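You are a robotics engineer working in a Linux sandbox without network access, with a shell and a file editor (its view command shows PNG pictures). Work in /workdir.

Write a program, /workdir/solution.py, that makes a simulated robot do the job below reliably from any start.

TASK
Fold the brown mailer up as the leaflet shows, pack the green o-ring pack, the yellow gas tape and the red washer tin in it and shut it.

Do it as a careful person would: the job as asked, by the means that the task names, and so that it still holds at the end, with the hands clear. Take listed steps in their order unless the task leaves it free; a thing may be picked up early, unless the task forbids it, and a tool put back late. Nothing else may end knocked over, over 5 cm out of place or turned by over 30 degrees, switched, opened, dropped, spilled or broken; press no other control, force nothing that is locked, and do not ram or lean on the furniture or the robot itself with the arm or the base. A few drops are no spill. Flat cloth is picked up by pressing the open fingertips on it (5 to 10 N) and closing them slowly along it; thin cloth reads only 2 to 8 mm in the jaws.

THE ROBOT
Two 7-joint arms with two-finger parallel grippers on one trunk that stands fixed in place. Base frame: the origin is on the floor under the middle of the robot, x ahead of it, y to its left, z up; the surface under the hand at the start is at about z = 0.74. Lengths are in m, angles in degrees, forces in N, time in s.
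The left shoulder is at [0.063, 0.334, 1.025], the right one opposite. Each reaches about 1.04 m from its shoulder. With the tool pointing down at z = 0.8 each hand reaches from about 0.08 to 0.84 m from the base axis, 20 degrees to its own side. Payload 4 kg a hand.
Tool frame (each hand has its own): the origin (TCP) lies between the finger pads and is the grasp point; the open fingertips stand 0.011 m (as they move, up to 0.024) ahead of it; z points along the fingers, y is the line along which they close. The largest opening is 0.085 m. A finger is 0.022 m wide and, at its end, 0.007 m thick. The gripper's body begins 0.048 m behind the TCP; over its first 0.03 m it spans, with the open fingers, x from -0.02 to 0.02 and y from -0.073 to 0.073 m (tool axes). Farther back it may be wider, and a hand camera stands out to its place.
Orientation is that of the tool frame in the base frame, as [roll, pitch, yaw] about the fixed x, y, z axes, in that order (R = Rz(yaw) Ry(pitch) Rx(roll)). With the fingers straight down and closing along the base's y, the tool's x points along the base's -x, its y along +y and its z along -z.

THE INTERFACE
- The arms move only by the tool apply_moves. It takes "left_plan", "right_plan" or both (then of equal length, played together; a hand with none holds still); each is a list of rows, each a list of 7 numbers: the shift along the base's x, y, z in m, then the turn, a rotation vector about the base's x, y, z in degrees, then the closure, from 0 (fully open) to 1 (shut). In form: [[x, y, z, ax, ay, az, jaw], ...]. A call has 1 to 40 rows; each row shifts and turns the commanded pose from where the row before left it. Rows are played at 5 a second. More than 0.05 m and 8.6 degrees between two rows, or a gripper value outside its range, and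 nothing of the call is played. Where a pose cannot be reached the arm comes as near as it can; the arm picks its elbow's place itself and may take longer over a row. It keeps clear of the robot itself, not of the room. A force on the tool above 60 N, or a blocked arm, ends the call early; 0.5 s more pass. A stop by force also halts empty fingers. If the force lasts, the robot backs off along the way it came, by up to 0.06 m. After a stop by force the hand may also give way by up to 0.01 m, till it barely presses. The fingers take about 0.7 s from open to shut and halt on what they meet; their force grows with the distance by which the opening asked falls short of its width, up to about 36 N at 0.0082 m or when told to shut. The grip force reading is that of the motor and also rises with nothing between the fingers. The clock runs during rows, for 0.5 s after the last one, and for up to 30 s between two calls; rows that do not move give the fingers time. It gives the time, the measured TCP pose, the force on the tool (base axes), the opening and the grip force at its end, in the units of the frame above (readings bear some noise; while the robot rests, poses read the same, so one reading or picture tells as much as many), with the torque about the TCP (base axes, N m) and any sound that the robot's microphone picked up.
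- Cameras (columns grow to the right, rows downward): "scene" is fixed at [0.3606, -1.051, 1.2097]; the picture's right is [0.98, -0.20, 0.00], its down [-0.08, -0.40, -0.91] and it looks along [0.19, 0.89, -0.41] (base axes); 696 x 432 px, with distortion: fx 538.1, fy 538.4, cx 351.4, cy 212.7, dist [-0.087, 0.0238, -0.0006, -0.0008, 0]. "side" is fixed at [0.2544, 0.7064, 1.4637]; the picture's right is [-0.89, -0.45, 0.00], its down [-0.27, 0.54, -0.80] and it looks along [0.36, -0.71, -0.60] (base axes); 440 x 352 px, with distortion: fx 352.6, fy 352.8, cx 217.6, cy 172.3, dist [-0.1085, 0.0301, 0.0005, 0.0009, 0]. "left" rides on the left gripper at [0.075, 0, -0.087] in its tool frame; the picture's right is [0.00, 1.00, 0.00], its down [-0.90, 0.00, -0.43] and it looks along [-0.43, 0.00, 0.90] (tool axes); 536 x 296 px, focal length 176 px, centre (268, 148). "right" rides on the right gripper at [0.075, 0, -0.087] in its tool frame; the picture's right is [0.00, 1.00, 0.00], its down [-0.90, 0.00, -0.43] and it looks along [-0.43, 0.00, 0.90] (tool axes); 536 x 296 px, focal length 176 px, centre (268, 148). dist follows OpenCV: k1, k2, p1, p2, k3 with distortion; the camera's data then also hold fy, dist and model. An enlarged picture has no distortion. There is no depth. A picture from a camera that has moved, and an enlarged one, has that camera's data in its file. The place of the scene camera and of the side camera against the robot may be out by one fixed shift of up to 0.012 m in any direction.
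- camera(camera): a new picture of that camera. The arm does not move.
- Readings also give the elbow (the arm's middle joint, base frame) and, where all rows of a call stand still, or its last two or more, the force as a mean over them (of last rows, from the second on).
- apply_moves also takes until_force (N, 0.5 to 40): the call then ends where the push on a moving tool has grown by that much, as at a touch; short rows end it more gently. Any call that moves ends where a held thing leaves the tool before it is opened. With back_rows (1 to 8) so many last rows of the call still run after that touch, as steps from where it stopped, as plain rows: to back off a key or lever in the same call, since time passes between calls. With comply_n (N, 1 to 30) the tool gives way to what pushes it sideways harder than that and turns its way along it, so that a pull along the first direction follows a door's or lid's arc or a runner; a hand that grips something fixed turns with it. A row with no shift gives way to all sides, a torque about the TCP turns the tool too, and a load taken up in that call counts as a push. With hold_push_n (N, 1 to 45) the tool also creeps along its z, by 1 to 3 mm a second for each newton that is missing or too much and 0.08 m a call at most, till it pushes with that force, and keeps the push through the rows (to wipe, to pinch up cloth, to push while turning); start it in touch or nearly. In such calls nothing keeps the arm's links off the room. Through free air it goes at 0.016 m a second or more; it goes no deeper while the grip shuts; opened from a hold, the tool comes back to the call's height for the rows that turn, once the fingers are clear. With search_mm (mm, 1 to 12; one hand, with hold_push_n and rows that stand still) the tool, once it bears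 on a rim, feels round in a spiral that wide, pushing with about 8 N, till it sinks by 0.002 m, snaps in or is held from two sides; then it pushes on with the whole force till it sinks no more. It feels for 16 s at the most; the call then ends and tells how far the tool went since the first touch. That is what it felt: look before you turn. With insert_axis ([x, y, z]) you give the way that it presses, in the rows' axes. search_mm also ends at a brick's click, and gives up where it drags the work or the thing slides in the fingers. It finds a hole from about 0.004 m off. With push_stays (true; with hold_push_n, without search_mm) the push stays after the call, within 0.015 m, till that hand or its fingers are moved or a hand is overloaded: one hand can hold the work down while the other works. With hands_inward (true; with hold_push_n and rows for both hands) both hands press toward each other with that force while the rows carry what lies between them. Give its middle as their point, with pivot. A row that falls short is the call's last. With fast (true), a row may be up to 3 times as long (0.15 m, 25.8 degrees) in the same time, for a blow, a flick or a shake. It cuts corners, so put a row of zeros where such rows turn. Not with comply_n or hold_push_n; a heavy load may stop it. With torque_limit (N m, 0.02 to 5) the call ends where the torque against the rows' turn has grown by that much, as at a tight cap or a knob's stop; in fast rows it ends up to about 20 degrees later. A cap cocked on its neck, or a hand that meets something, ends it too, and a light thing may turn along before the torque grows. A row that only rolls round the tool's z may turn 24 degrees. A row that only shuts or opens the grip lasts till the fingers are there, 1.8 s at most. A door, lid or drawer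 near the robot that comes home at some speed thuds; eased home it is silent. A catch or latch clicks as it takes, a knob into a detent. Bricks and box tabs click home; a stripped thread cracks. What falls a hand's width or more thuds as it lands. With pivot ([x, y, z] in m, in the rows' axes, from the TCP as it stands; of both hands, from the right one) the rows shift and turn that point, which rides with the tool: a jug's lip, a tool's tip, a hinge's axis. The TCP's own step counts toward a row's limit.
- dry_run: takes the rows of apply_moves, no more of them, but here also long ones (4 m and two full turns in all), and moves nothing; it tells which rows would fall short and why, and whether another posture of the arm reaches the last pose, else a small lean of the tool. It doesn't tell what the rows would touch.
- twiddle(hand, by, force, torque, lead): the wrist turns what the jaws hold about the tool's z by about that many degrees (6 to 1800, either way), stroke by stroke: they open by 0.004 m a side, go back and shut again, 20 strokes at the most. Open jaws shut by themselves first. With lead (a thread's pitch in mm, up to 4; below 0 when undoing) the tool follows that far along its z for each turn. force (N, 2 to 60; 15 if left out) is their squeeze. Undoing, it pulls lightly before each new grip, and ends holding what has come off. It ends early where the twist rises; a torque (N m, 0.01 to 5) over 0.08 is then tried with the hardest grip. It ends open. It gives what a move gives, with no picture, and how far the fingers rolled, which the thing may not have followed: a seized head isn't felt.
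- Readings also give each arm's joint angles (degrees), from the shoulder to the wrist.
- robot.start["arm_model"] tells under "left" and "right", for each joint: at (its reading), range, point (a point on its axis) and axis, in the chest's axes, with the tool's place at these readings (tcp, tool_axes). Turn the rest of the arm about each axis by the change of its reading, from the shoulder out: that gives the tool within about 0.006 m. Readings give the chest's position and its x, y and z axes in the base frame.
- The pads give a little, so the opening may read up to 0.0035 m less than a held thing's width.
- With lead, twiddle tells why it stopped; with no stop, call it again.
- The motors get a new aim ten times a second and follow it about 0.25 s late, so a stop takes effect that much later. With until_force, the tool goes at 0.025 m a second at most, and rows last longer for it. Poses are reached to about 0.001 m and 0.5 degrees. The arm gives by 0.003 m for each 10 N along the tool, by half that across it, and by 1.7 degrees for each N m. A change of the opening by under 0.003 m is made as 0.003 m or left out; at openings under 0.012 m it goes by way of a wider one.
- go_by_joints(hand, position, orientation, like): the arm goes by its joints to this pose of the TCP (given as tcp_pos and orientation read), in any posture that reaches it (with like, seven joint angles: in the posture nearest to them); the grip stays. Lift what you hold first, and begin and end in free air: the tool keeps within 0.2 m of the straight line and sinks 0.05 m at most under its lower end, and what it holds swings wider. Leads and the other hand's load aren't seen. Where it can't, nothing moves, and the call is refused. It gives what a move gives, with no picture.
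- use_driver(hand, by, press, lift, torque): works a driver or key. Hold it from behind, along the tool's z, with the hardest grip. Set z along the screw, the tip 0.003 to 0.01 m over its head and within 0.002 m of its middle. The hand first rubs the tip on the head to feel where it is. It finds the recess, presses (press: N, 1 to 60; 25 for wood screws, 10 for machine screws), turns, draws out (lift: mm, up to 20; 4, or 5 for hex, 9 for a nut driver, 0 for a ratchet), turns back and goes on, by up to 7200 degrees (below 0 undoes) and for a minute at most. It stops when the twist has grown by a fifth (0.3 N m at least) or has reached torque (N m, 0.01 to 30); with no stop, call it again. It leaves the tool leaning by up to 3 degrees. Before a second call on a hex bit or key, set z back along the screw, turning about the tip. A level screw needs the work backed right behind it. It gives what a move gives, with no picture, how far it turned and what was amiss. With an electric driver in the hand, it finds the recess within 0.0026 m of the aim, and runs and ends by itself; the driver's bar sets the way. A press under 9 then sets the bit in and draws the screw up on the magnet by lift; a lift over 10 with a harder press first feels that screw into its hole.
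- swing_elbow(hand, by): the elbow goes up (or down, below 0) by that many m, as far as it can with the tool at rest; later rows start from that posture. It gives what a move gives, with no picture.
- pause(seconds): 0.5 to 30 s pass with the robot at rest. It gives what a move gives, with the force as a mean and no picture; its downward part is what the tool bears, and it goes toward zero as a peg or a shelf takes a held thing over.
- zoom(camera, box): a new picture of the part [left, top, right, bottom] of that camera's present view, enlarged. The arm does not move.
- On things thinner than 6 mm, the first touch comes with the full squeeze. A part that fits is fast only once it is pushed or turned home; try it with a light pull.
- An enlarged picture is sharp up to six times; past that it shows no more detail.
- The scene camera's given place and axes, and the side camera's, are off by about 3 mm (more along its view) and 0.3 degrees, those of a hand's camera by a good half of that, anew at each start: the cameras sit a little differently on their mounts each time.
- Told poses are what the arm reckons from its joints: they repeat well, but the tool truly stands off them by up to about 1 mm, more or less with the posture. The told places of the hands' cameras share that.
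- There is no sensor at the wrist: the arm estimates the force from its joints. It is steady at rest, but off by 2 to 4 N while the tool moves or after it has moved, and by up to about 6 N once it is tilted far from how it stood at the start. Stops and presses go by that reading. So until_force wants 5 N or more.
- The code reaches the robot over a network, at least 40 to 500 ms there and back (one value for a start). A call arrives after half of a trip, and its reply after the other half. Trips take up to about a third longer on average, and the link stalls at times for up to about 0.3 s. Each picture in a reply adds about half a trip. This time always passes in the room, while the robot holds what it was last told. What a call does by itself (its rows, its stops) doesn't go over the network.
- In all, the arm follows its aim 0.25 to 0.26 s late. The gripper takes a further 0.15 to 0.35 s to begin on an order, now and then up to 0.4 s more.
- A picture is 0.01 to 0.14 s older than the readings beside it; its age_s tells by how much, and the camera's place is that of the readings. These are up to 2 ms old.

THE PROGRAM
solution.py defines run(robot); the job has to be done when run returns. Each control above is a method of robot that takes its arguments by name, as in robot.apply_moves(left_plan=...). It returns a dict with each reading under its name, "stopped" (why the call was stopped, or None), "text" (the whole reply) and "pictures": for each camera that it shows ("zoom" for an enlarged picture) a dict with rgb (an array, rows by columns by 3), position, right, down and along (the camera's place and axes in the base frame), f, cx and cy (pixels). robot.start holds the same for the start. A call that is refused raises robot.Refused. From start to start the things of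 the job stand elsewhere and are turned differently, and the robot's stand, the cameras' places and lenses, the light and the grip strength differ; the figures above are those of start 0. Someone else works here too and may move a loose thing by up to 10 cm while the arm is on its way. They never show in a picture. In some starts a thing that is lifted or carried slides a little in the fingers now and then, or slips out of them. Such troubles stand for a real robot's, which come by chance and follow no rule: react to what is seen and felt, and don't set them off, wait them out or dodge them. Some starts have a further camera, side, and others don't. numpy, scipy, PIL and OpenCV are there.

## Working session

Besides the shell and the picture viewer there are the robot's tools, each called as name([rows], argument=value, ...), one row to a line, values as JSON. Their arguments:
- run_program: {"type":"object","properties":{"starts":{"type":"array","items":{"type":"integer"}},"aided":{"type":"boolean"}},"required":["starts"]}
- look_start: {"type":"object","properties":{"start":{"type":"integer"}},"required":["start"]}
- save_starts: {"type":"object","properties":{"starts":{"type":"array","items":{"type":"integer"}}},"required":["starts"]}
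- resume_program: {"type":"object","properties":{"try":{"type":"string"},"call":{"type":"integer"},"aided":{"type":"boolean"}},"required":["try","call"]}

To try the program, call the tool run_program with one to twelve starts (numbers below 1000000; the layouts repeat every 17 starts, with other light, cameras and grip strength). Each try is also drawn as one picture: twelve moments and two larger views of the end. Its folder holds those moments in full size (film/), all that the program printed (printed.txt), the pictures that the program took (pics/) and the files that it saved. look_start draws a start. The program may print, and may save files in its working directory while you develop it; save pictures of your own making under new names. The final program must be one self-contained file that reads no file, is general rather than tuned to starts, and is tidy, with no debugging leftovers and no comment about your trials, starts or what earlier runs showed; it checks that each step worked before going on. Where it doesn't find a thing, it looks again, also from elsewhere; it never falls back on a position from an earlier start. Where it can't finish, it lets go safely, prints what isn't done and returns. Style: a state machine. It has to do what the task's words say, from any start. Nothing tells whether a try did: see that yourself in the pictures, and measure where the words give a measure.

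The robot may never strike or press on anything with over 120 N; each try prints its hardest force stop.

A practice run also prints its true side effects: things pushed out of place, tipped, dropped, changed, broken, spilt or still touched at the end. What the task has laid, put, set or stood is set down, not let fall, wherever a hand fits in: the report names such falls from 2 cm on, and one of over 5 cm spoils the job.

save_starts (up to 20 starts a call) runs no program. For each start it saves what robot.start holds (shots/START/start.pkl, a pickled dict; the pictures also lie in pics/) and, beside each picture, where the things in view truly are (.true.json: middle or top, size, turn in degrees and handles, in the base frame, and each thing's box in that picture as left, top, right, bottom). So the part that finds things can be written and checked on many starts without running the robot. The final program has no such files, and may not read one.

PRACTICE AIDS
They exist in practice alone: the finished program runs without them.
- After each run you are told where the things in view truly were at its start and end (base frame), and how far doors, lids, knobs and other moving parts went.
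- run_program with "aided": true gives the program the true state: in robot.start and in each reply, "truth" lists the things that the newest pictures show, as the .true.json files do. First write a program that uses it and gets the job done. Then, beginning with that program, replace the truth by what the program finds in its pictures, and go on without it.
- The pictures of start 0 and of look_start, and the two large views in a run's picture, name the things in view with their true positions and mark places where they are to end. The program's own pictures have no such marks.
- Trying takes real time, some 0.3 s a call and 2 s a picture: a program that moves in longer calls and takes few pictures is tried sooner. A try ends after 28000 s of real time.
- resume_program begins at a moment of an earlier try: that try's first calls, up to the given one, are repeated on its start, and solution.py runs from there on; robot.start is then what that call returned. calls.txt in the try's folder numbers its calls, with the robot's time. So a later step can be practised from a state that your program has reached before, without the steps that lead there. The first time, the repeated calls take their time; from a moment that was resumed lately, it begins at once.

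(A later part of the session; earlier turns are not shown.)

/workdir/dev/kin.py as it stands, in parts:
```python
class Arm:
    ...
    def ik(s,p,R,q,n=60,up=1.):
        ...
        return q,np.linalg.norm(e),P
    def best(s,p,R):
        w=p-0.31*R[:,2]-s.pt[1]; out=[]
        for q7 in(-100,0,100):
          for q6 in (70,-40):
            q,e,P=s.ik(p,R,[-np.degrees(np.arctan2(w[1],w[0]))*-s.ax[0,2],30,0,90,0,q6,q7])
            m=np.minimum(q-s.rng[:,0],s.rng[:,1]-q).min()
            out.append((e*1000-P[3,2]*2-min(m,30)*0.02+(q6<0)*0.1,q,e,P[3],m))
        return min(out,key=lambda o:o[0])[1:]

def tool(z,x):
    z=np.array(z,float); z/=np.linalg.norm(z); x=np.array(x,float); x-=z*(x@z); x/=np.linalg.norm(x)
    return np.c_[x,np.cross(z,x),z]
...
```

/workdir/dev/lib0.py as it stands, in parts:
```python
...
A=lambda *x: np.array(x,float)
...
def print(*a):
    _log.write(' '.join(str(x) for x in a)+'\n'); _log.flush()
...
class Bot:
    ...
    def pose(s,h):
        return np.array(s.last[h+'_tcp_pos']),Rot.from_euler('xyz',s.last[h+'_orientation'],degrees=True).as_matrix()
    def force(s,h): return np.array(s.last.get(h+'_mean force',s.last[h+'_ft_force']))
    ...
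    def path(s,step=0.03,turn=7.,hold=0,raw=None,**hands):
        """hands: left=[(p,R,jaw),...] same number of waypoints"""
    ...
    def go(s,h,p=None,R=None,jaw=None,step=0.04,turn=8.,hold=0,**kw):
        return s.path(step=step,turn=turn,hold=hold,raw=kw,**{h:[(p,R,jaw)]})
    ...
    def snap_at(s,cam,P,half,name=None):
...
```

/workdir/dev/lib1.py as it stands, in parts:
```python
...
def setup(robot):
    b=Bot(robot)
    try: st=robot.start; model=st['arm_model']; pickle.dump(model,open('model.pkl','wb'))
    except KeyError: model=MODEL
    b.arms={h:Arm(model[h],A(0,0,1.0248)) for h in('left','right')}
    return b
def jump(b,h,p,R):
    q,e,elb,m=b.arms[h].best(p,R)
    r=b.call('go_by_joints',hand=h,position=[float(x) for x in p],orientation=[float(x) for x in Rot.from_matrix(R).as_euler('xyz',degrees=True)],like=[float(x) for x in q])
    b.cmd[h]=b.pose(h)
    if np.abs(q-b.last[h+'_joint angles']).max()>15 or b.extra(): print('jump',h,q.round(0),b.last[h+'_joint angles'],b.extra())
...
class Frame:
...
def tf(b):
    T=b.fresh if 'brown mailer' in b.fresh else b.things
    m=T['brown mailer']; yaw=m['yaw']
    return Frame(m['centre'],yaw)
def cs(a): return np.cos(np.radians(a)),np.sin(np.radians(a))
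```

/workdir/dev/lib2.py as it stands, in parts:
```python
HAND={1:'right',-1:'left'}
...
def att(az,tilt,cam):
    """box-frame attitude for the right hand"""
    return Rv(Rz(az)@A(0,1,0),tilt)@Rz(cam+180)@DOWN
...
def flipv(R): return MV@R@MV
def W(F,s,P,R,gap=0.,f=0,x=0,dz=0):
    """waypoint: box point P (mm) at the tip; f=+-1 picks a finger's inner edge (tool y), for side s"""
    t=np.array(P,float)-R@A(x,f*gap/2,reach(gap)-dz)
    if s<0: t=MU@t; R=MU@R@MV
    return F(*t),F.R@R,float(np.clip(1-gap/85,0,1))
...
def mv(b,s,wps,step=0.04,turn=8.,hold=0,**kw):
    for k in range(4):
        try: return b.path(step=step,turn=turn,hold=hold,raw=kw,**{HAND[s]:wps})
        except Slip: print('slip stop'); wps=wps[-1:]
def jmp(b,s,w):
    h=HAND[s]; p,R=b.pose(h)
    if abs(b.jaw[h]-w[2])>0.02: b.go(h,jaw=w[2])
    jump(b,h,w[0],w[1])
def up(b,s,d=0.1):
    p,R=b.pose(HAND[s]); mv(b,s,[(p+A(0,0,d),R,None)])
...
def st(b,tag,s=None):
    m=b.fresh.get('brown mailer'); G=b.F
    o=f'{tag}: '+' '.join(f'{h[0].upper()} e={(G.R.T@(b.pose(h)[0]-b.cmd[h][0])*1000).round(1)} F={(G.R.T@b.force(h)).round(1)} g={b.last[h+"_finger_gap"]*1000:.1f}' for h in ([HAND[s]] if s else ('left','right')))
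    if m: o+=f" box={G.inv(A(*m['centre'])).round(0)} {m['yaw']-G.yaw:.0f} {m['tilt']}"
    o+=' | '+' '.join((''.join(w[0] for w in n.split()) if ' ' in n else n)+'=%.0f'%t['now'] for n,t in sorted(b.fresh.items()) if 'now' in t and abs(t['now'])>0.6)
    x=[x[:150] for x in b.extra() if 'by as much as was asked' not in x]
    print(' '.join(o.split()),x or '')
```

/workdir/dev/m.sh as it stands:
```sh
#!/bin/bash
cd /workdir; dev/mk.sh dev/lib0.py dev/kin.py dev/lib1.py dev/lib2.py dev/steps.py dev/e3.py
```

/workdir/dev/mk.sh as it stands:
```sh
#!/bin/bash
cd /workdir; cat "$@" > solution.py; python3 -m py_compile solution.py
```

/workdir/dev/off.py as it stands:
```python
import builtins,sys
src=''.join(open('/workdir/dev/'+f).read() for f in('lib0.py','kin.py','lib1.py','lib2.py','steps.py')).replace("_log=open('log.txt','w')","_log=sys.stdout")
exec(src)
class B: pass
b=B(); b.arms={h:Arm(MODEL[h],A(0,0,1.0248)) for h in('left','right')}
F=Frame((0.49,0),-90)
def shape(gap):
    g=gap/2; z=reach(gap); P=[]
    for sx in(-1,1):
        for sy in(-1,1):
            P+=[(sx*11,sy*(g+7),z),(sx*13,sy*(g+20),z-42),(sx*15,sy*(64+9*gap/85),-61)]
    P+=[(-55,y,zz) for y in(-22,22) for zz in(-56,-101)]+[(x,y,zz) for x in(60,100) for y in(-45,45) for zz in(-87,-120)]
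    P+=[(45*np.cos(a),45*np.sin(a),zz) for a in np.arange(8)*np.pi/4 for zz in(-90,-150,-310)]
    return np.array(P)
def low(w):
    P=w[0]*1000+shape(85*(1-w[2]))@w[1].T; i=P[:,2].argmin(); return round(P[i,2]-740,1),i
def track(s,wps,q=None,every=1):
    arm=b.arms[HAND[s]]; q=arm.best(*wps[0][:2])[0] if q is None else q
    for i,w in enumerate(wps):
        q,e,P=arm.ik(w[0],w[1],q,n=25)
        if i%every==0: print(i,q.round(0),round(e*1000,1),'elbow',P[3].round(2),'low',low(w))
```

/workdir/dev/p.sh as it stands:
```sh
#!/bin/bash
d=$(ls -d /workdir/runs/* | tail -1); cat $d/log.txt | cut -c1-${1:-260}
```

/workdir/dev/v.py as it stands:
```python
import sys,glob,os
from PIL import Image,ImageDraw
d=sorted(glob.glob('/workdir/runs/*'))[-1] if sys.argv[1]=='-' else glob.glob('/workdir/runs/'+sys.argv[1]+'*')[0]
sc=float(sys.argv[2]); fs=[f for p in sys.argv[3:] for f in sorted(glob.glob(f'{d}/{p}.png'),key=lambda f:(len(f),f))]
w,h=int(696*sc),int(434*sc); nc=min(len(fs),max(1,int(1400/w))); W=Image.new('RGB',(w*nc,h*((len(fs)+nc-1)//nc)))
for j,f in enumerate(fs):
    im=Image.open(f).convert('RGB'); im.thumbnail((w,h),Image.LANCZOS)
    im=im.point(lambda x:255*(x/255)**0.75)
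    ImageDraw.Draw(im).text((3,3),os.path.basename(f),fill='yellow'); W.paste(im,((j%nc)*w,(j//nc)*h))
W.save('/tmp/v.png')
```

```bash
cd /workdir; python3 - <<'E'
s=open('dev/kin.py').read()
a=s.index("    def best(")
b=s.index("def tool(")
s=s[:a]+"""    def best(s,p,R,flip=False):
        w=p-0.31*R[:,2]-s.pt[1]; out=[]
        for q7 in(-100,0,100):
          for q5,q6 in (((110,-60),(-110,-60)) if flip else ((0,70),(0,-40))):
            q,e,P=s.ik(p,R,[-np.degrees(np.arctan2(w[1],w[0]))*-s.ax[0,2],30,0,90,q5,q6,q7])
            m=np.minimum(q-s.rng[:,0],s.rng[:,1]-q).min()
            out.append((e*1000-P[3,2]*2-min(m,30)*0.02+((q[5]<0)!=flip)*2,q,e,P[3],m))
        return min(out,key=lambda o:o[0])[1:]

"""+s[b:]
open('dev/kin.py','w').write(s)
s=open('dev/lib1.py').read()
s=s.replace("def jump(b,h,p,R):\n    q,e,elb,m=b.arms[h].best(p,R)","def jump(b,h,p,R,flip=False):\n    q,e,elb,m=b.arms[h].best(p,R,flip)")
open('dev/lib1.py','w').write(s)
s=open('dev/lib2.py').read()
s=s.replace("def jmp(b,s,w):","def jmp(b,s,w,flip=False):").replace("jump(b,h,w[0],w[1])","jump(b,h,w[0],w[1],flip)")
open('dev/lib2.py','w').write(s)
E
cat > dev/steps.py <<'E'

def hold(b,s,P,R,gap=85,f=25):
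    F=b.F; P=A(*P)
    jmp(b,s,W(F,s,P+A(0,0,100),R,gap))
    mv(b,s,[W(F,s,P+A(0,0,5),R,gap)])
    b.go(HAND[s],hold=6,hold_push_n=f,push_stays=True)
def unhold(b,s,d=0.1):
    h=HAND[s]; b.cmd[h]=b.pose(h); up(b,s,d)
def ear_axes(th,ph):
    """back wall at th, right ear at ph: along ear, along wall, inner normal"""
    c,s=cs(th); e2=A(0,c,s); n0=A(0,-s,c); cp,sp=cs(ph)
    return A(1,0,0)*cp+n0*sp,e2,n0*cp-A(1,0,0)*sp
def ear_pose(th,ph,beta,a,r,off=0.):
    e1,e2,n=ear_axes(th,ph); cb,sb=cs(beta)
    return A(95,59,1.4)+a*e1+r*e2+off*n,tool(-(cb*e1+sb*e2),-sb*e1+cb*e2)
def mirror(F,s,e):
    def w(P,R,*a,**k):
        P=np.array(P,float)
        if e<0:
            P=MV@P; R=flipv(R)
            if 'f' in k: k['f']=-k['f']
        return W(F,s,P,R,*a,**k)
    return w
def padlift(b,s,w,hinge,edge,v,top,cam=90,lean1=25):
    R=att(0,5,cam); fo=1 if R[0,1]>0 else -1; L=edge-hinge-5
    q=lambda P,R=R:w(P,R,85,f=fo)
    jmp(b,s,q((edge+6,v,80)))
    mv(b,s,[q((edge+6,v,6))],hold=1)
    mv(b,s,[q((edge+6,v,-3))],step=0.002,until_force=5)
    z0=(b.pose(HAND[s])[0][2]-q((0,0,0))[0][2])*1000-0.2
    mv(b,s,[q((edge+6,v,z0)),q((edge-5,v,z0))],step=0.003,hold=1); st(b,f'preload {z0:.1f}',s)
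    wps=[q((hinge+L*cs(a)[0],v,z0+L*cs(a)[1]),att(0,5+max(0,a-8)*(lean1-5)/(top-8),cam)) for a in np.r_[np.arange(2,12,2.),np.arange(13,top+1,4.)]]
    mv(b,s,wps,hold=1); st(b,'lifted',s)
    return q
def raise_ear(b,s,e):
    F=b.F=tf(b)
    hold(b,-s,(45,e*30,2.8),att(0,0,90)); F=b.F=tf(b); w=mirror(F,s,e)
    q=padlift(b,s,w,95,150,88,77,cam=90*e)
    mv(b,s,[q((125,88,62),att(0,25,90*e)),q((170,88,70),att(0,25,90*e)),q((200,88,150),att(0,25,90*e))]); st(b,'free',s)
    unhold(b,-s)
def wall(b,s,e,top=170,beta=25,ph0=37,a=26,r=28):
    F=b.F=tf(b); w=mirror(F,s,e)
    ph=lambda th:np.interp(th,[0,60,90,125,150,170],[ph0,18,5,-10,-22,-32])
    P,R=ear_pose(0,ph0,beta,a,r)
    jmp(b,s,w(P-R[:,2]*60+A(0,0,120),R,30),flip=True)
    mv(b,s,[w(P-R[:,2]*50,R,30),w(P,R,30)],step=0.02,hold=1); st(b,'around',s); b.snap_at('scene',F(s*110,e*90,30),0.12,'s0')
    mv(b,s,[w(P,R,0)],hold=5); st(b,'pinched',s)
    arc=lambda t0,t1:[w(*ear_pose(th,ph(th),beta,a,r),0.) for th in np.linspace(t0,t1,int(abs(t1-t0)/5)+1)[1:]]
    t0=0
    for t1 in (45,90,125,140,150,160,170):
        if t1>top: break
        mv(b,s,arc(t0,t1),hold=2); st(b,str(t1),s); t0=t1
        if np.linalg.norm(b.force(HAND[s]))>35: break
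    b.snap_at('side',F(0,e*30,30),0.22,'s1')
    mv(b,s,arc(t0,90),hold=2); st(b,'90',s)
    P,R=ear_pose(90,5,beta,a,r)
    mv(b,s,[w(P,R,25)],hold=4); mv(b,s,[w(P-R[:,2]*60,R,25)],hold=1); st(b,'free',s); b.snap_at('side',F(0,e*30,50),0.25,'s2'); st(b,'',s)
E
cat > dev/e3.py <<'E'
def main(robot):
    b=setup(robot); F=b.F=tf(b)
    b.path(left=[(F(-250,0,250),)],right=[(F(250,0,250),)])
    raise_ear(b,1,1)
    mv(b,-1,[(F(-300,0,300),)])
    wall(b,1,1)
E
dev/m.sh
```

```text
(no output)
```

resume_program(try="015_start1", call=19, aided=true)

```text
start 1: the program ran to its end; ended at 122 s after 33 calls; force stops 0; side effects: none; picture: runs/022_start1/film.png
truly, at the start (base frame, m): brown mailer middle [0.564, -0.061, 0.741], turned -89.0 degrees; green o-ring pack middle [0.703, -0.289, 0.748], turned 65.0 degrees; brown mailer inside top [0.568, -0.061, 0.743], turned -89.0 degrees; yellow gas tape middle [0.573, -0.407, 0.748], turned -91.0 degrees; red washer tin middle [0.624, 0.303, 0.748], turned 99.0 degrees; brown mailer left front ear middle [0.469, 0.058, 0.741], turned to -0.0 degrees (shut 90.0, open 0.0); brown mailer left outer wall middle [0.561, 0.072, 0.741], turned to -0.0 degrees (shut 90.0, open 0.0); brown mailer left wall top middle [0.56, 0.11, 0.741], turned to 0.0 degrees (shut 90.0, open 0.0); brown mailer left inner wall middle [0.559, 0.147, 0.741], turned to 0.0 degrees (shut 90.0, open 0.0); brown mailer front wall middle [0.47, -0.063, 0.741], turned to 0.0 degrees (shut 90.0, open 0.0); brown mailer right inner wall middle [0.568, -0.269, 0.741], turned to 0.0 degrees (shut 90.0, open 0.0); brown mailer right front ear middle [0.474, -0.184, 0.741], turned to -0.0 degrees (shut 90.0, open 0.0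); brown mailer right wall top middle [0.568, -0.232, 0.741], turned to 0.0 degrees (shut 90.0, open 0.0); brown mailer right outer wall middle [0.567, -0.194, 0.741], turned to -0.0 degrees (shut 90.0, open 0.0); brown mailer left back ear middle [0.653, 0.062, 0.741], turned to 0.0 degrees (shut 90.0, open 0.0); brown mailer back wall middle [0.657, -0.059, 0.741], turned to -0.0 degrees (shut 90.0, open 0.0)
truly, at the end (base frame, m): brown mailer middle [0.464, 0.16, 0.742], turned -95.0 degrees; green o-ring pack middle [0.703, -0.289, 0.748], turned 65.0 degrees; brown mailer inside top [0.468, 0.16, 0.743], turned -95.0 degrees; yellow gas tape middle [0.573, -0.407, 0.748], turned -91.0 degrees; red washer tin middle [0.623, 0.305, 0.748], turned 98.0 degrees; brown mailer right back ear middle [0.514, 0.035, 0.775], turned to 4.7 degrees (shut 90.0, open 0.0); brown mailer right inner wall middle [0.447, -0.047, 0.743], turned to 1.0 degrees (shut 90.0, open 0.0); brown mailer right wall top middle [0.45, -0.01, 0.742], turned to 0.9 degrees (shut 90.0, open 0.0); brown mailer right outer wall middle [0.453, 0.028, 0.742], turned to 0.2 degrees (shut 90.0, open 0.0); brown mailer right lid wing middle [0.527, 0.042, 0.867], turned to 1.0 degrees (shut 90.0, open 0.0); brown mailer left lid wing middle [0.545, 0.267, 0.867], turned to 1.0 degrees (shut 90.0, open 0.0); brown mailer right front ear middle [0.362, 0.047, 0.742], turned to 1.3 degrees (shut 90.0, open 0.0); brown mailer tuck flap middle [0.546, 0.154, 0.955], turned to 0.4 degrees (shut 90.0, open 0.0); brown mailer back wall middle [0.527, 0.155, 0.776], turned to 83.7 degrees (shut 90.0, open 0.0); brown mailer lid middle [0.537, 0.154, 0.867], turned to 0.0 degrees (shut 90.0, open 0.0);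 brown mailer front wall middle [0.371, 0.168, 0.742], turned to 0.7 degrees (shut 90.0, open 0.0)
truly, parts that move: brown mailer left front ear turns from 90 (shut) to 0 (open) degrees: -0 at the start, -0 to 0.3 on the way, 0.3 at the end; brown mailer left outer wall turns from 90 (shut) to 0 (open) degrees: -0 at the start, -0 to 0.6 on the way, 0.6 at the end; brown mailer left wall top turns from 90 (shut) to 0 (open) degrees: 0 at the start, -0.6 to 0 on the way, -0.6 at the end; brown mailer left inner wall turns from 90 (shut) to 0 (open) degrees: 0 at the start, -0.6 to 0 on the way, -0.6 at the end; brown mailer front wall turns from 90 (shut) to 0 (open) degrees: 0 at the start, 0 to 2.6 on the way, 0.7 at the end; brown mailer right inner wall turns from 90 (shut) to 0 (open) degrees: 0 at the start, 0 to 1.5 on the way, 1 at the end; brown mailer right front ear turns from 90 (shut) to 0 (open) degrees: -0 at the start, -0 to 3.8 on the way, 1.3 at the end; brown mailer right wall top turns from 90 (shut) to 0 (open) degrees: 0 at the start, 0 to 6.5 on the way, 0.9 at the end
```

```bash
cd /workdir; dev/p.sh 220; python3 dev/v.py - 0.66 's?' 'fail'
```

```text
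preload 0.6: R e=[ 4.6 0.4 -0.3] F=[ 6.6 -2.5 1.4] g=85.6 box=[0. 0. 1.] 0 0 | 
lifted: R e=[ 0.6 -0.3 -1. ] F=[ 2.5 -1.1 -0.6] g=85.3 box=[0. 0. 1.] 0 0 | rbe=77 
free: R e=[ 0.2 -0.1 -1.1] F=[ 1. -2.5 -0.1] g=85.3 box=[0. 0. 1.] 0 0 | rbe=37 
around: R e=[1. 0.5 2.5] F=[ 3.5 -0.3 5.6] g=29.6 box=[0. 0. 2.] 0 0 | lbe=1 rbe=37 rfe=1 riw=1 rlw=1 rwt=1 
pinched: R e=[-0.4 -0.2 0.1] F=[ 0.2 -0.6 0.2] g=2.7 box=[1. 1. 2.] 0 0 | lbe=1 rbe=37 rfe=1 riw=1 rlw=1 rwt=1 
45: R e=[0.1 0.2 0.4] F=[ 1.2 -0.3 1.3] g=3.2 box=[1. 1. 3.] 0 1 | bw=43 fw=1 llw=1 rbe=22 rfe=1 riw=1 rlw=1 rwt=1 
90: R e=[-0.2 0.3 0.2] F=[1.3 0.6 0.1] g=3.2 box=[1. 0. 3.] 0 1 | bw=89 fw=1 llw=1 rbe=5 rfe=1 riw=1 rlw=1 rwt=1 
125: R e=[0.5 0.2 0.3] F=[1.6 1.2 1.3] g=2.7 box=[ 2. -2. 2.] 0 1 | bw=124 fw=1 llw=1 rbe=-10 rfe=1 riw=1 rlw=1 rwt=1 
140: R e=[0.4 0.1 1. ] F=[1.6 1.3 0.7] g=3.2 box=[ 1. -1. 3.] 0 1 | bw=138 fw=1 llw=1 rbe=-17 rfe=1 riw=1 rlw=1 rwt=1 
150: R e=[-0.1 1. 3.2] F=[3.4 1.4 7.2] g=3.6 box=[ 1. -2. 4.] 0 2 | bw=145 fw=2 llw=1 rbe=-20 rfe=1 riw=1 rlw=1 rwt=1 
160: R e=[0.9 2.7 6.3] F=[ 4.2 3.1 10. ] g=6.4 box=[ 1. -2. 4.] 0 3 | bw=147 fw=3 llw=1 rbe=-23 rfe=1 riw=1 rlw=1 row=1 rwt=1 
170: R e=[1.5 4.4 8.1] F=[ 5.2 4. 14. ] g=9.2 box=[ 0. -4. 11.] 0 5 | bw=149 fw=2 llw=1 rbe=-28 rfe=4 riw=1 rlw=1 row=4 rwt=1 
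90: R e=[-0.3 2. 2.8] F=[0.5 1.8 3.8] g=3.2 box=[-1. 1. 28.] 1 10 | bw=91 fw=1 llw=1 rbe=6 rfe=1 riw=2 rlw=1 row=2 rwt=6 
free: R e=[ 0.5 -0.1 -0.2] F=[ 1.5 -0.4 -0.8] g=24.8 box=[3. 0. 2.] 0 0 | bw=84 fw=1 llw=1 rbe=5 rfe=1 riw=1 rlw=1 rwt=1 
: R e=[ 0.5 -0.1 -0.2] F=[ 1.5 -0.4 -0.8] g=24.8 box=[3. 0. 2.] 0 0 | bw=84 fw=1 llw=1 rbe=5 rfe=1 riw=1 rlw=1 rwt=1 
```

View /tmp/v.png

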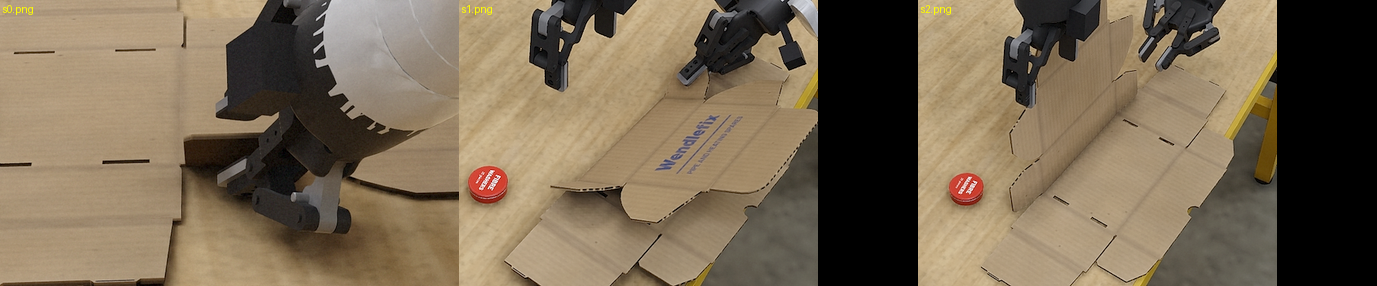

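View /workdir/runs/022_start1/film.png

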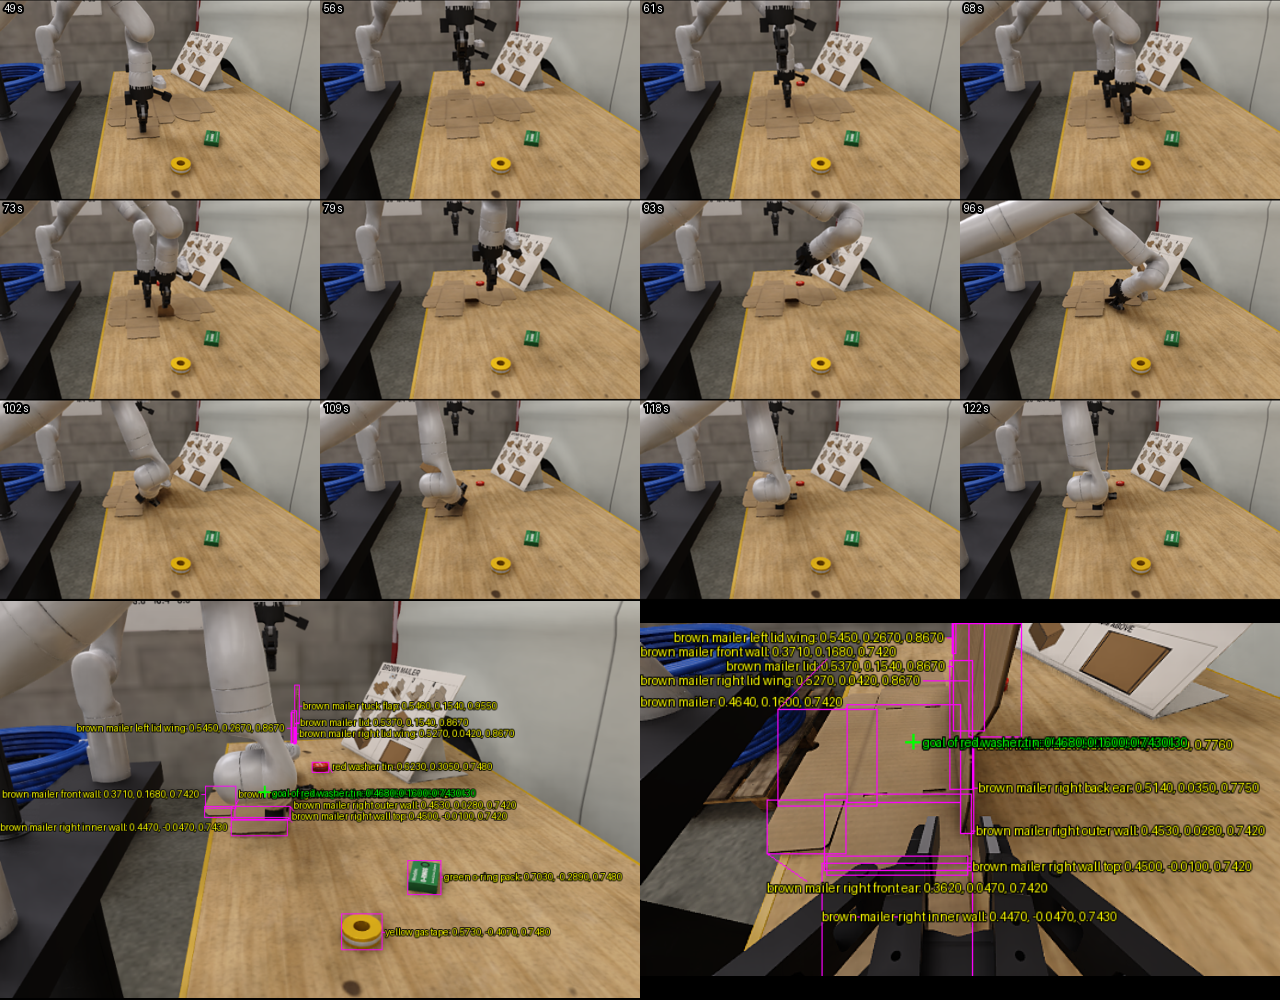

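```bash
cd /workdir; sed -n '20,42p' runs/022_start1/calls.txt | tr '\n' ';'; ls runs/022_start1/film
```

```text
20 52.2 s apply_moves;21 54.0 s apply_moves;22 56.1 s go_by_joints;23 57.3 s apply_moves;24 59.3 s apply_moves;25 61.1 s apply_moves;26 63.1 s go_by_joints;27 64.3 s apply_moves;28 66.1 s apply_moves;29 67.9 s apply_moves;30 73.1 s apply_moves;31 75.7 s apply_moves;32 76.9 s apply_moves;33 79.1 s apply_moves;34 81.5 s apply_moves;35 93.4 s go_by_joints;36 96.2 s apply_moves;37 96.3 s camera;38 96.5 s zoom;39 99.1 s apply_moves;40 102.0 s apply_moves;41 104.8 s apply_moves;42 107.2 s apply_moves;00_49s.png
01_56s.png
02_61s.png
03_68s.png
04_73s.png
05_79s.png
06_93s.png
07_96s.png
08_102s.png
09_109s.png
10_118s.png
11_122s.png
```

```bash
cd /workdir; python3 - <<'E'
s=open('dev/off.py').read()
s=s.replace("(sx*13,sy*(g+20),z-42),(sx*15,sy*(64+9*gap/85),-61)","(sx*13.5,sy*(g+32),z-51),(sx*9,sy*(62+7*gap/85),-64-23*gap/85)")
s=s.replace("return round(P[i,2]-740,1),i","return f'{P[i,2]-740:.1f}/{i}'").replace("def track(s,wps,q=None,every=1):","def track(s,wps,q=None,every=1,flip=False):").replace("arm.best(*wps[0][:2])[0]","arm.best(*wps[0][:2],flip)[0]")
open('dev/off.py','w').write(s)
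E
cat > /tmp/t.py <<'E'
exec(open('/workdir/dev/off.py').read())
ph=lambda th:np.interp(th,[0,60,90,125,150,170],[37,18,5,-10,-22,-32])
for x in(0.47,0.51):
  F=Frame((x,0),-90)
  for beta in(25,20):
    print('x',x,'beta',beta); w=mirror(F,1,-1)
    P,R=ear_pose(0,37,beta,28,32)
    track(1,[w(P-R[:,2]*40,R,20)]+[w(*ear_pose(th,ph(th),beta,28,32),3) for th in np.arange(0,151,10)],every=4,flip=True)
F=Frame((0.49,0),-90)
for az in(0,-15,15):
  for P in((137,72,12),(65,27,12),(137,-72,12)): track(1,[W(F,1,P,att(az,50,270))])
E
python3 /tmp/t.py
```

```text
x 0.47 beta 25
0 [-23.  63.  -3. 143.  59. -69. 151.] 128.7 elbow [ 0.4  -0.48  1.22] low 23.7/6
4 [-15.  55.  -4. 136.  83. -52.  83.] 0.0 elbow [ 0.39 -0.42  1.27] low 18.9/0
8 [-12.  59.   1. 118. 108. -64.  19.] 0.0 elbow [ 0.41 -0.41  1.24] low 19.1/12
12 [-12.  62.   2. 112. 111. -69. -27.] 0.0 elbow [ 0.42 -0.41  1.22] low 11.6/14
16 [ -7.  59.   3. 105. 118. -68. -83.] 0.0 elbow [ 0.42 -0.38  1.24] low 16.2/3
x 0.47 beta 20
0 [-23.  58.  -5. 143.  66. -59. 139.] 79.4 elbow [ 0.39 -0.48  1.25] low 25.0/6
4 [-14.  56.  -2. 131.  93. -55.  74.] 0.0 elbow [ 0.39 -0.42  1.26] low 18.4/0
8 [-13.  62.   1. 115. 111. -69.  19.] 0.0 elbow [ 0.42 -0.42  1.22] low 11.2/12
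12 [-14.  65.   2. 112. 110. -72. -23.] 0.0 elbow [ 0.43 -0.43  1.2 ] low 3.7/14
16 [ -9.  60.   3. 110. 113. -67. -76.] 0.0 elbow [ 0.42 -0.39  1.23] low 15.6/5
x 0.51 beta 25
0 [-19.  59.  -4. 143.  60. -65. 140.] 62.8 elbow [ 0.4  -0.45  1.24] low 23.7/6
4 [-12.  54.  -2. 129.  88. -53.  73.] 0.0 elbow [ 0.39 -0.41  1.27] low 18.9/0
8 [-11.  59.   2. 111. 110. -66.  12.] 0.0 elbow [ 0.41 -0.4   1.24] low 19.1/12
12 [-11.  63.   2. 105. 112. -71. -34.] 0.0 elbow [ 0.43 -0.41  1.22] low 11.6/14
16 [ -7.  61.   3.  97. 119. -71. -89.] 0.0 elbow [ 0.43 -0.38  1.23] low 16.2/3
x 0.51 beta 20
0 [ -26.   56.  -12.  143. -114.   51.  -49.] 10.4 elbow [ 0.37 -0.49  1.26] low 25.0/6
4 [ -12.   55.   -1.  124.  -83.   56. -114.] 0.0 elbow [ 0.4  -0.41  1.27] low 18.4/0
8 [  -5.   63.   11.  108.  -73.   79. -165.] 0.0 elbow [ 0.43 -0.37  1.21] low 11.2/12
12 [   9.   72.   34.  106.  -85.  103. -173.] 160.5 elbow [ 0.46 -0.28  1.16] low 3.7/14
16 [  18.   71.   44.  103.  -86.  104. -173.] 424.2 elbow [ 0.44 -0.22  1.16] low 15.6/5
0 [  -7.   59.    1.   94.  -64.   59. -123.] 0.0 elbow [ 0.42 -0.38  1.24] low 6.6/0
0 [   3.   56.    2.  104.  -76.   54. -115.] 0.0 elbow [ 0.41 -0.32  1.26] low 6.6/0
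0 [-10.  53.  -0. 122. -76.  51. -97.] 0.0 elbow [ 0.39 -0.39  1.28] low 6.6/0
0 [ -6.  55.   2. 108. -84.  51. -98.] 0.0 elbow [ 0.4  -0.37  1.27] low 4.6/6
0 [  2.  53.  -0. 117. -99.  48. -88.] 0.0 elbow [ 0.4  -0.32  1.28] low 4.6/6
0 [ -12.   53.   -1.  134. -100.   50.  -66.] 0.0 elbow [ 0.39 -0.4   1.28] low 4.6/6
0 [  -4.   63.    3.   79.  -52.   71. -142.] 0.0 elbow [ 0.43 -0.36  1.21] low 4.6/0
0 [   3.   60.    2.   90.  -59.   63. -138.] 0.0 elbow [ 0.42 -0.32  1.24] low 4.6/0
0 [  -7.   55.    1.  110.  -58.   58. -122.] 0.0 elbow [ 0.4  -0.38  1.27] low 4.6/0
```

```bash
cd /workdir; python3 - <<'E'
s=open('dev/steps.py').read()
a=s.index("def raise_ear")
s=s[:a]+'''def raise_ears(b,s):
    F=b.F=tf(b)
    hold(b,-s,(20,0,2.8),att(0,0,90))
    for e in(1,-1):
        F=b.F=tf(b); w=mirror(F,s,e)
        q=padlift(b,s,w,95,150,88,77,cam=90*e)
        mv(b,s,[q((125,88,62),att(0,25,90*e)),q((170,88,70),att(0,25,90*e)),q((180,88,100),att(0,25,90*e))]); st(b,'free',s)
    unhold(b,-s); st(b,'unhold')
def wall(b,s,e,top=147,beta=22,ph0=37,a=28,r=34):
    F=b.F=tf(b); w=mirror(F,s,e)
    ph=lambda th:np.interp(th,[0,60,90,125,150],[ph0,18,5,-8,-18])
    P,R=ear_pose(0,ph0,beta,a,r); e1=ear_axes(0,ph0)[0]
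    jmp(b,s,w(P+e1*45+A(60,0,120),R,22),flip=True)
    mv(b,s,[w(P+e1*40,R,22),w(P,R,22)],step=0.02,hold=1); st(b,'around',s)
    mv(b,s,[w(P,R,0)],hold=5); st(b,'pinched',s)
    arc=lambda t0,t1:[w(*ear_pose(th,ph(th),beta,a,r),0.) for th in np.linspace(t0,t1,int(abs(t1-t0)/5)+2)[1:]]
    t0=0
    for t1 in (135,141,top):
        mv(b,s,arc(t0,t1),hold=2); st(b,str(t1),s); t0=t1
    mv(b,s,arc(t0,88),hold=2); st(b,'88',s)
    P,R=ear_pose(88,ph(88),beta,a,r)
    mv(b,s,[w(P,R,22)],hold=4); mv(b,s,[w(P-R[:,2]*60,R,22),w(P+A(130,0,120),R,22)],hold=1); b.snap_at('side',F(0,e*30,50),0.25,f's{e+1}'); st(b,'free',s)
def ears(b,s,top=150):
    F=b.F=tf(b)
    hold(b,-s,(12,-5,2.8),att(0,0,270),f=20)
    for e in(-1,1):
        F=b.F=tf(b)
        def q(ph,a=38,off=0,w=12):
            c,sn=cs(ph); e1=A(c,-e*sn,0); m=A(sn,e*c,0); t=1.4+11*abs(c)+4.5*abs(sn)+off
            return W(F,s,A(95,e*59,w)+a*e1+t*m,att(-12*np.clip((ph-90)/60,0,1)*(e>0),50,270))
        P=A(175,e*85,14); R=att(0,50,270)
        if e<0: jmp(b,s,W(F,s,P+A(60,0,110),R))
        mv(b,s,[W(F,s,P+A(25,0,30),R),W(F,s,P,R),q(0,off=12)],hold=1); st(b,'behind',s)
        t0=0
        for t1 in(90,130,145,top):
            mv(b,s,[q(t) for t in np.linspace(t0,t1,int((t1-t0)/10)+2)[1:]],step=0.01,hold=1); st(b,str(t1),s); t0=t1
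        b.snap_at('scene',F(s*60,0,50),0.2,f't{s+1}{e+1}')
        mv(b,s,[q(t) for t in np.arange(top-10,79,-10)]+[W(F,s,(135,e*17,12),R),W(F,s,(190,e*17,20),R)],step=0.02,hold=1); st(b,'free',s)
    mv(b,s,[W(F,s,(250,0,150),R)])
    unhold(b,-s,0.15); st(b,'unhold')
'''
open('dev/steps.py','w').write(s)
E
cat > dev/e3.py <<'E'
def drag(b,goal,u=205):
    F=b.F=tf(b); R=att(0,0,90)
    b.path(**{HAND[s]:[W(F,s,(u,0,6),R)] for s in(1,-1)})
    b.path(hold=8,raw=dict(hold_push_n=8),left=[(None,)],right=[(None,)])
    wp={}
    for s in(1,-1):
        z=b.pose(HAND[s])[0][2]; wp[HAND[s]]=[]
        for t in np.linspace(0,1,8)[1:]:
            G=Frame(F.c+(goal.c-F.c)*t,F.yaw+(goal.yaw-F.yaw)*t); p,Rr,j=W(G,s,(u,0,0),R); p[2]=z
            wp[HAND[s]].append((p,Rr,j))
    b.path(step=0.012,turn=4,hold=2,raw=dict(hold_push_n=8),**wp)
    b.path(**{HAND[s]:[(b.pose(HAND[s])[0]+A(0,0,.08),)] for s in(1,-1)})
def main(robot):
    b=setup(robot); F=b.F=tf(b)
    drag(b,Frame((0.535,0),-90))
    b.path(left=[(F(-250,0,250),)],right=[(F(250,0,250),)])
    raise_ears(b,1)
    mv(b,-1,[(F(-330,-80,300),)])
    wall(b,1,1)
    wall(b,1,-1)
    print('calls',b.n)
E
dev/m.sh
```

```text
(no output)
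```

resume_program(try="015_start1", call=19, aided=true)

```text
start 1: the program ran to its end; ended at 166 s after 46 calls; force stops 0; side effects: none; picture: runs/023_start1/film.png
truly, at the start (base frame, m): brown mailer middle [0.564, -0.061, 0.741], turned -89.0 degrees; green o-ring pack middle [0.703, -0.289, 0.748], turned 65.0 degrees; brown mailer inside top [0.568, -0.061, 0.743], turned -89.0 degrees; yellow gas tape middle [0.573, -0.407, 0.748], turned -91.0 degrees; red washer tin middle [0.624, 0.303, 0.748], turned 99.0 degrees; brown mailer left front ear middle [0.469, 0.058, 0.741], turned to -0.0 degrees (shut 90.0, open 0.0); brown mailer left outer wall middle [0.561, 0.072, 0.741], turned to -0.0 degrees (shut 90.0, open 0.0); brown mailer left wall top middle [0.56, 0.11, 0.741], turned to 0.0 degrees (shut 90.0, open 0.0); brown mailer left inner wall middle [0.559, 0.147, 0.741], turned to 0.0 degrees (shut 90.0, open 0.0); brown mailer front wall middle [0.47, -0.063, 0.741], turned to 0.0 degrees (shut 90.0, open 0.0); brown mailer right inner wall middle [0.568, -0.269, 0.741], turned to 0.0 degrees (shut 90.0, open 0.0); brown mailer right front ear middle [0.474, -0.184, 0.741], turned to -0.0 degrees (shut 90.0, open 0.0); brown mailer right wall top middle [0.568, -0.232, 0.741], turned to 0.0 degrees (shut 90.0, open 0.0); brown mailer right outer wall middle [0.567, -0.194, 0.741], turned to -0.0 degrees (shut 90.0, open 0.0); brown mailer left back ear middle [0.653, 0.062, 0.741], turned to 0.0 degrees (shut 90.0, open 0.0); brown mailer back wall middle [0.657, -0.059, 0.741], turned to -0.0 degrees (shut 90.0, open 0.0)
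truly, at the end (base frame, m): brown mailer middle [0.526, -0.003, 0.741], turned -89.0 degrees; green o-ring pack middle [0.703, -0.289, 0.748], turned 65.0 degrees; brown mailer inside top [0.53, -0.003, 0.743], turned -89.0 degrees; yellow gas tape middle [0.573, -0.407, 0.748], turned -91.0 degrees; red washer tin middle [0.624, 0.303, 0.748], turned 99.0 degrees; brown mailer right inner wall middle [0.529, -0.211, 0.742], turned to 0.0 degrees (shut 90.0, open 0.0); brown mailer right wall top middle [0.529, -0.174, 0.742], turned to -0.0 degrees (shut 90.0, open 0.0); brown mailer right front ear middle [0.466, -0.125, 0.775], turned to 6.5 degrees (shut 90.0, open 0.0); brown mailer right outer wall middle [0.528, -0.136, 0.742], turned to 0.4 degrees (shut 90.0, open 0.0); brown mailer right lid wing middle [0.628, -0.115, 0.861], turned to 0.0 degrees (shut 90.0, open 0.0); brown mailer right back ear middle [0.594, -0.124, 0.774], turned to 7.4 degrees (shut 90.0, open 0.0); brown mailer front wall middle [0.461, -0.004, 0.775], turned to 78.9 degrees (shut 90.0, open 0.0); brown mailer lid middle [0.626, -0.002, 0.861], turned to 0.0 degrees (shut 90.0, open 0.0); brown mailer left inner wall middle [0.524, 0.205, 0.742], turned to 0.2 degrees (shut 90.0, open 0.0); brown mailer back wall middle [0.597, -0.002, 0.774], turned to 71.1 degrees (shut 90.0, open 0.0); brown mailer tuck flap middle [0.655, -0.002, 0.945], turned to -0.0 degrees (shut 90.0, open 0.0)
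truly, parts that move: brown mailer left front ear turns from 90 (shut) to 0 (open) degrees: -0 at the start, -14.4 to -0 on the way, -1.8 at the end; brown mailer left outer wall turns from 90 (shut) to 0 (open) degrees: -0 at the start, -0 to 0.1 on the way, 0 at the end; brown mailer left wall top turns from 90 (shut) to 0 (open) degrees: 0 at the start, 0 to 0 on the way, -0 at the end; brown mailer left inner wall turns from 90 (shut) to 0 (open) degrees: 0 at the start, 0 to 0.2 on the way, 0.2 at the end; brown mailer front wall turns from 90 (shut) to 0 (open) degrees: 0 at the start, -0.2 to 143.8 on the way, 78.9 at the end; brown mailer right inner wall turns from 90 (shut) to 0 (open) degrees: 0 at the start, 0 to 0 on the way, 0 at the end; brown mailer right front ear turns from 90 (shut) to 0 (open) degrees: -0 at the start, -16.3 to 76.9 on the way, 6.5 at the end; brown mailer right wall top turns from 90 (shut) to 0 (open) degrees: 0 at the start, 0 to 0 on the way, -0 at the end
```

```bash
cd /workdir; dev/p.sh 220; python3 dev/v.py - 0.66 's?' 'fail'
```

```text
preload 0.5: R e=[ 4.6 1. -0.2] F=[ 6. -1.6 2.8] g=85.3 box=[0. 0. 1.] 0 0 | 
lifted: R e=[ 0.1 -0.1 -1. ] F=[ 0.8 -0. -0.5] g=85.3 box=[0. 0. 1.] 0 0 | rbe=78 
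free: R e=[ 1.1 0.2 -1.1] F=[ 0.7 -1. -2.1] g=85.3 box=[0. 0. 1.] 0 0 | rbe=38 
preload 0.5: R e=[ 4. 1.4 -0.2] F=[ 7.6 -1. -0.1] g=85.6 box=[0. 1. 1.] 0 0 | rbe=38 
lifted: R e=[ 0.3 0.6 -0.4] F=[ 2.5 -0.7 -1.7] g=85.3 box=[0. 1. 1.] 0 0 | rbe=38 rfe=77 
free: R e=[ 0.2 0.9 -0.5] F=[ 1.3 -1.8 0.2] g=85.3 box=[0. 1. 1.] 0 0 | rbe=38 rfe=37 
unhold: L e=[ -0.8 -1.5 -14.7] F=[ 0.9 -0.2 -0.5] g=85.3 R e=[ 0.3 1.9 -1.6] F=[ 0.9 -2.7 0.1] g=85.3 box=[0. 1. 1.] 0 0 | rbe=38 rfe=37 
around: R e=[-0. 0.1 -0.2] F=[ 1.3 -1.1 -0.4] g=22.4 box=[0. 0. 1.] 0 0 | rbe=38 rfe=37 
pinched: R e=[ 0.1 0.1 -0.1] F=[ 0.9 -1.1 -0.1] g=2.7 box=[0. 0. 1.] 0 0 | rbe=37 rfe=37 
135: R e=[ 0. -0.3 0.7] F=[ 1.6 -0.7 2.1] g=3.2 box=[0. 0. 1.] 0 0 | bw=135 rbe=-11 rfe=37 
141: R e=[0.2 0.3 1.1] F=[ 0.7 -0.9 3.7] g=3.2 box=[0. 0. 2.] 0 0 | bw=140 lbe=-7 rbe=-14 rfe=37 
147: R e=[0.9 0.7 3.1] F=[0.9 1.7 7. ] g=3.6 box=[1. 1. 3.] 0 1 | bw=144 fw=1 lbe=-15 rbe=-17 rfe=37 
88: R e=[ 0.5 -0.3 1.1] F=[ 1.1 -1.3 3.2] g=2.7 box=[ 2. -2. 2.] 1 0 | bw=88 fw=1 lbe=-3 rbe=7 rfe=37 
free: R e=[ 0.6 -0.5 -0. ] F=[ 1.5 -0.9 -1. ] g=22.0 box=[ 2. -3. 1.] 1 0 | bw=75 rbe=7 rfe=37 
around: R e=[ 0.1 -0.3 -0.8] F=[ 1.9 -0.3 0.4] g=22.0 box=[0. 0. 1.] 0 0 | bw=75 fw=1 rbe=7 rfe=37 
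pinched: R e=[-0.1 -0.5 -0.1] F=[ 0.6 -0.4 1.6] g=2.7 box=[-1. -1. 2.] 0 0 | bw=74 rbe=7 rfe=37 
135: R e=[-0.1 0.1 0.2] F=[ 1.8 -1.9 1.7] g=3.2 box=[0. 0. 1.] 0 0 | bw=72 fw=134 rbe=7 rfe=-11 
141: R e=[0.4 0.1 0.8] F=[ 0.1 -1.5 2.8] g=3.2 box=[-0. -1. 2.] 0 0 | bw=71 fw=140 lfe=-6 rbe=7 rfe=-14 
147: R e=[ 0.3 -0.5 2.5] F=[ 2. -3. 6.3] g=3.2 box=[0. 0. 2.] 0 1 | bw=71 fw=144 lfe=-14 rbe=7 rfe=-16 
88: R e=[-0.1 0.1 0.5] F=[0.7 0.6 1.4] g=2.7 box=[0. 0. 2.] 0 0 | bw=71 fw=88 lfe=-2 rbe=7 rfe=6 
free: R e=[ 0.6 -0.4 -0.2] F=[ 0.7 -0.8 -0.3] g=22.0 box=[0. 0. 1.] 0 0 | bw=71 fw=79 rbe=7 rfe=6 
calls 46
```

View /tmp/v.png

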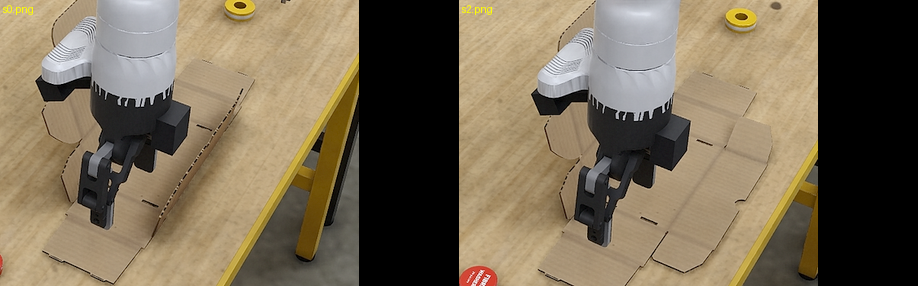

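```bash
cd /workdir; python3 - <<'E'
s=open('dev/steps.py').read()
a=s.index("        def q(ph,a=38"); b_=s.index("        P=A(175,e*85")
s=s[:a]+'''        th=b.things['back wall' if e>0 else 'front wall']['now']
        def q(ph,a=38,off=0,r=22):
            e1,e2,n=ear_axes(th,ph); c,sn=cs(ph); t=1.4+11*abs(c)+4.5*abs(sn)+off
            P=A(95,59,1.4)+a*e1+r*e2-t*n; P[1]*=e
            return W(F,s,P,att(-12*np.clip((ph-90)/60,0,1)*(e>0),50,270))
'''+s[b_:]
s=s.replace("P=A(175,e*85,14)","P=A(175,e*95,20)").replace("(135,e*17,12)","(135,e*20,25)").replace("(190,e*17,20)","(190,e*20,35)").replace("(90,130,145,top)","(90,140,155,top)").replace("def ears(b,s,top=150)","def ears(b,s,top=170)")
open('dev/steps.py','w').write(s)
E
cat > dev/e3.py <<'E'
def main(robot):
    b=setup(robot); F=b.F=tf(b)
    ears(b,1)
    print('calls',b.n)
    ears(b,-1)
    b.snap_at('scene',F(0,0,50),0.2,'u0');b.snap_at('side',F(0,0,50),0.2,'u1'); st(b,'end')
    print('calls',b.n)
E
dev/m.sh; tail -1 runs/023_start1/calls.txt
```

```text
65 165.4 s zoom
```

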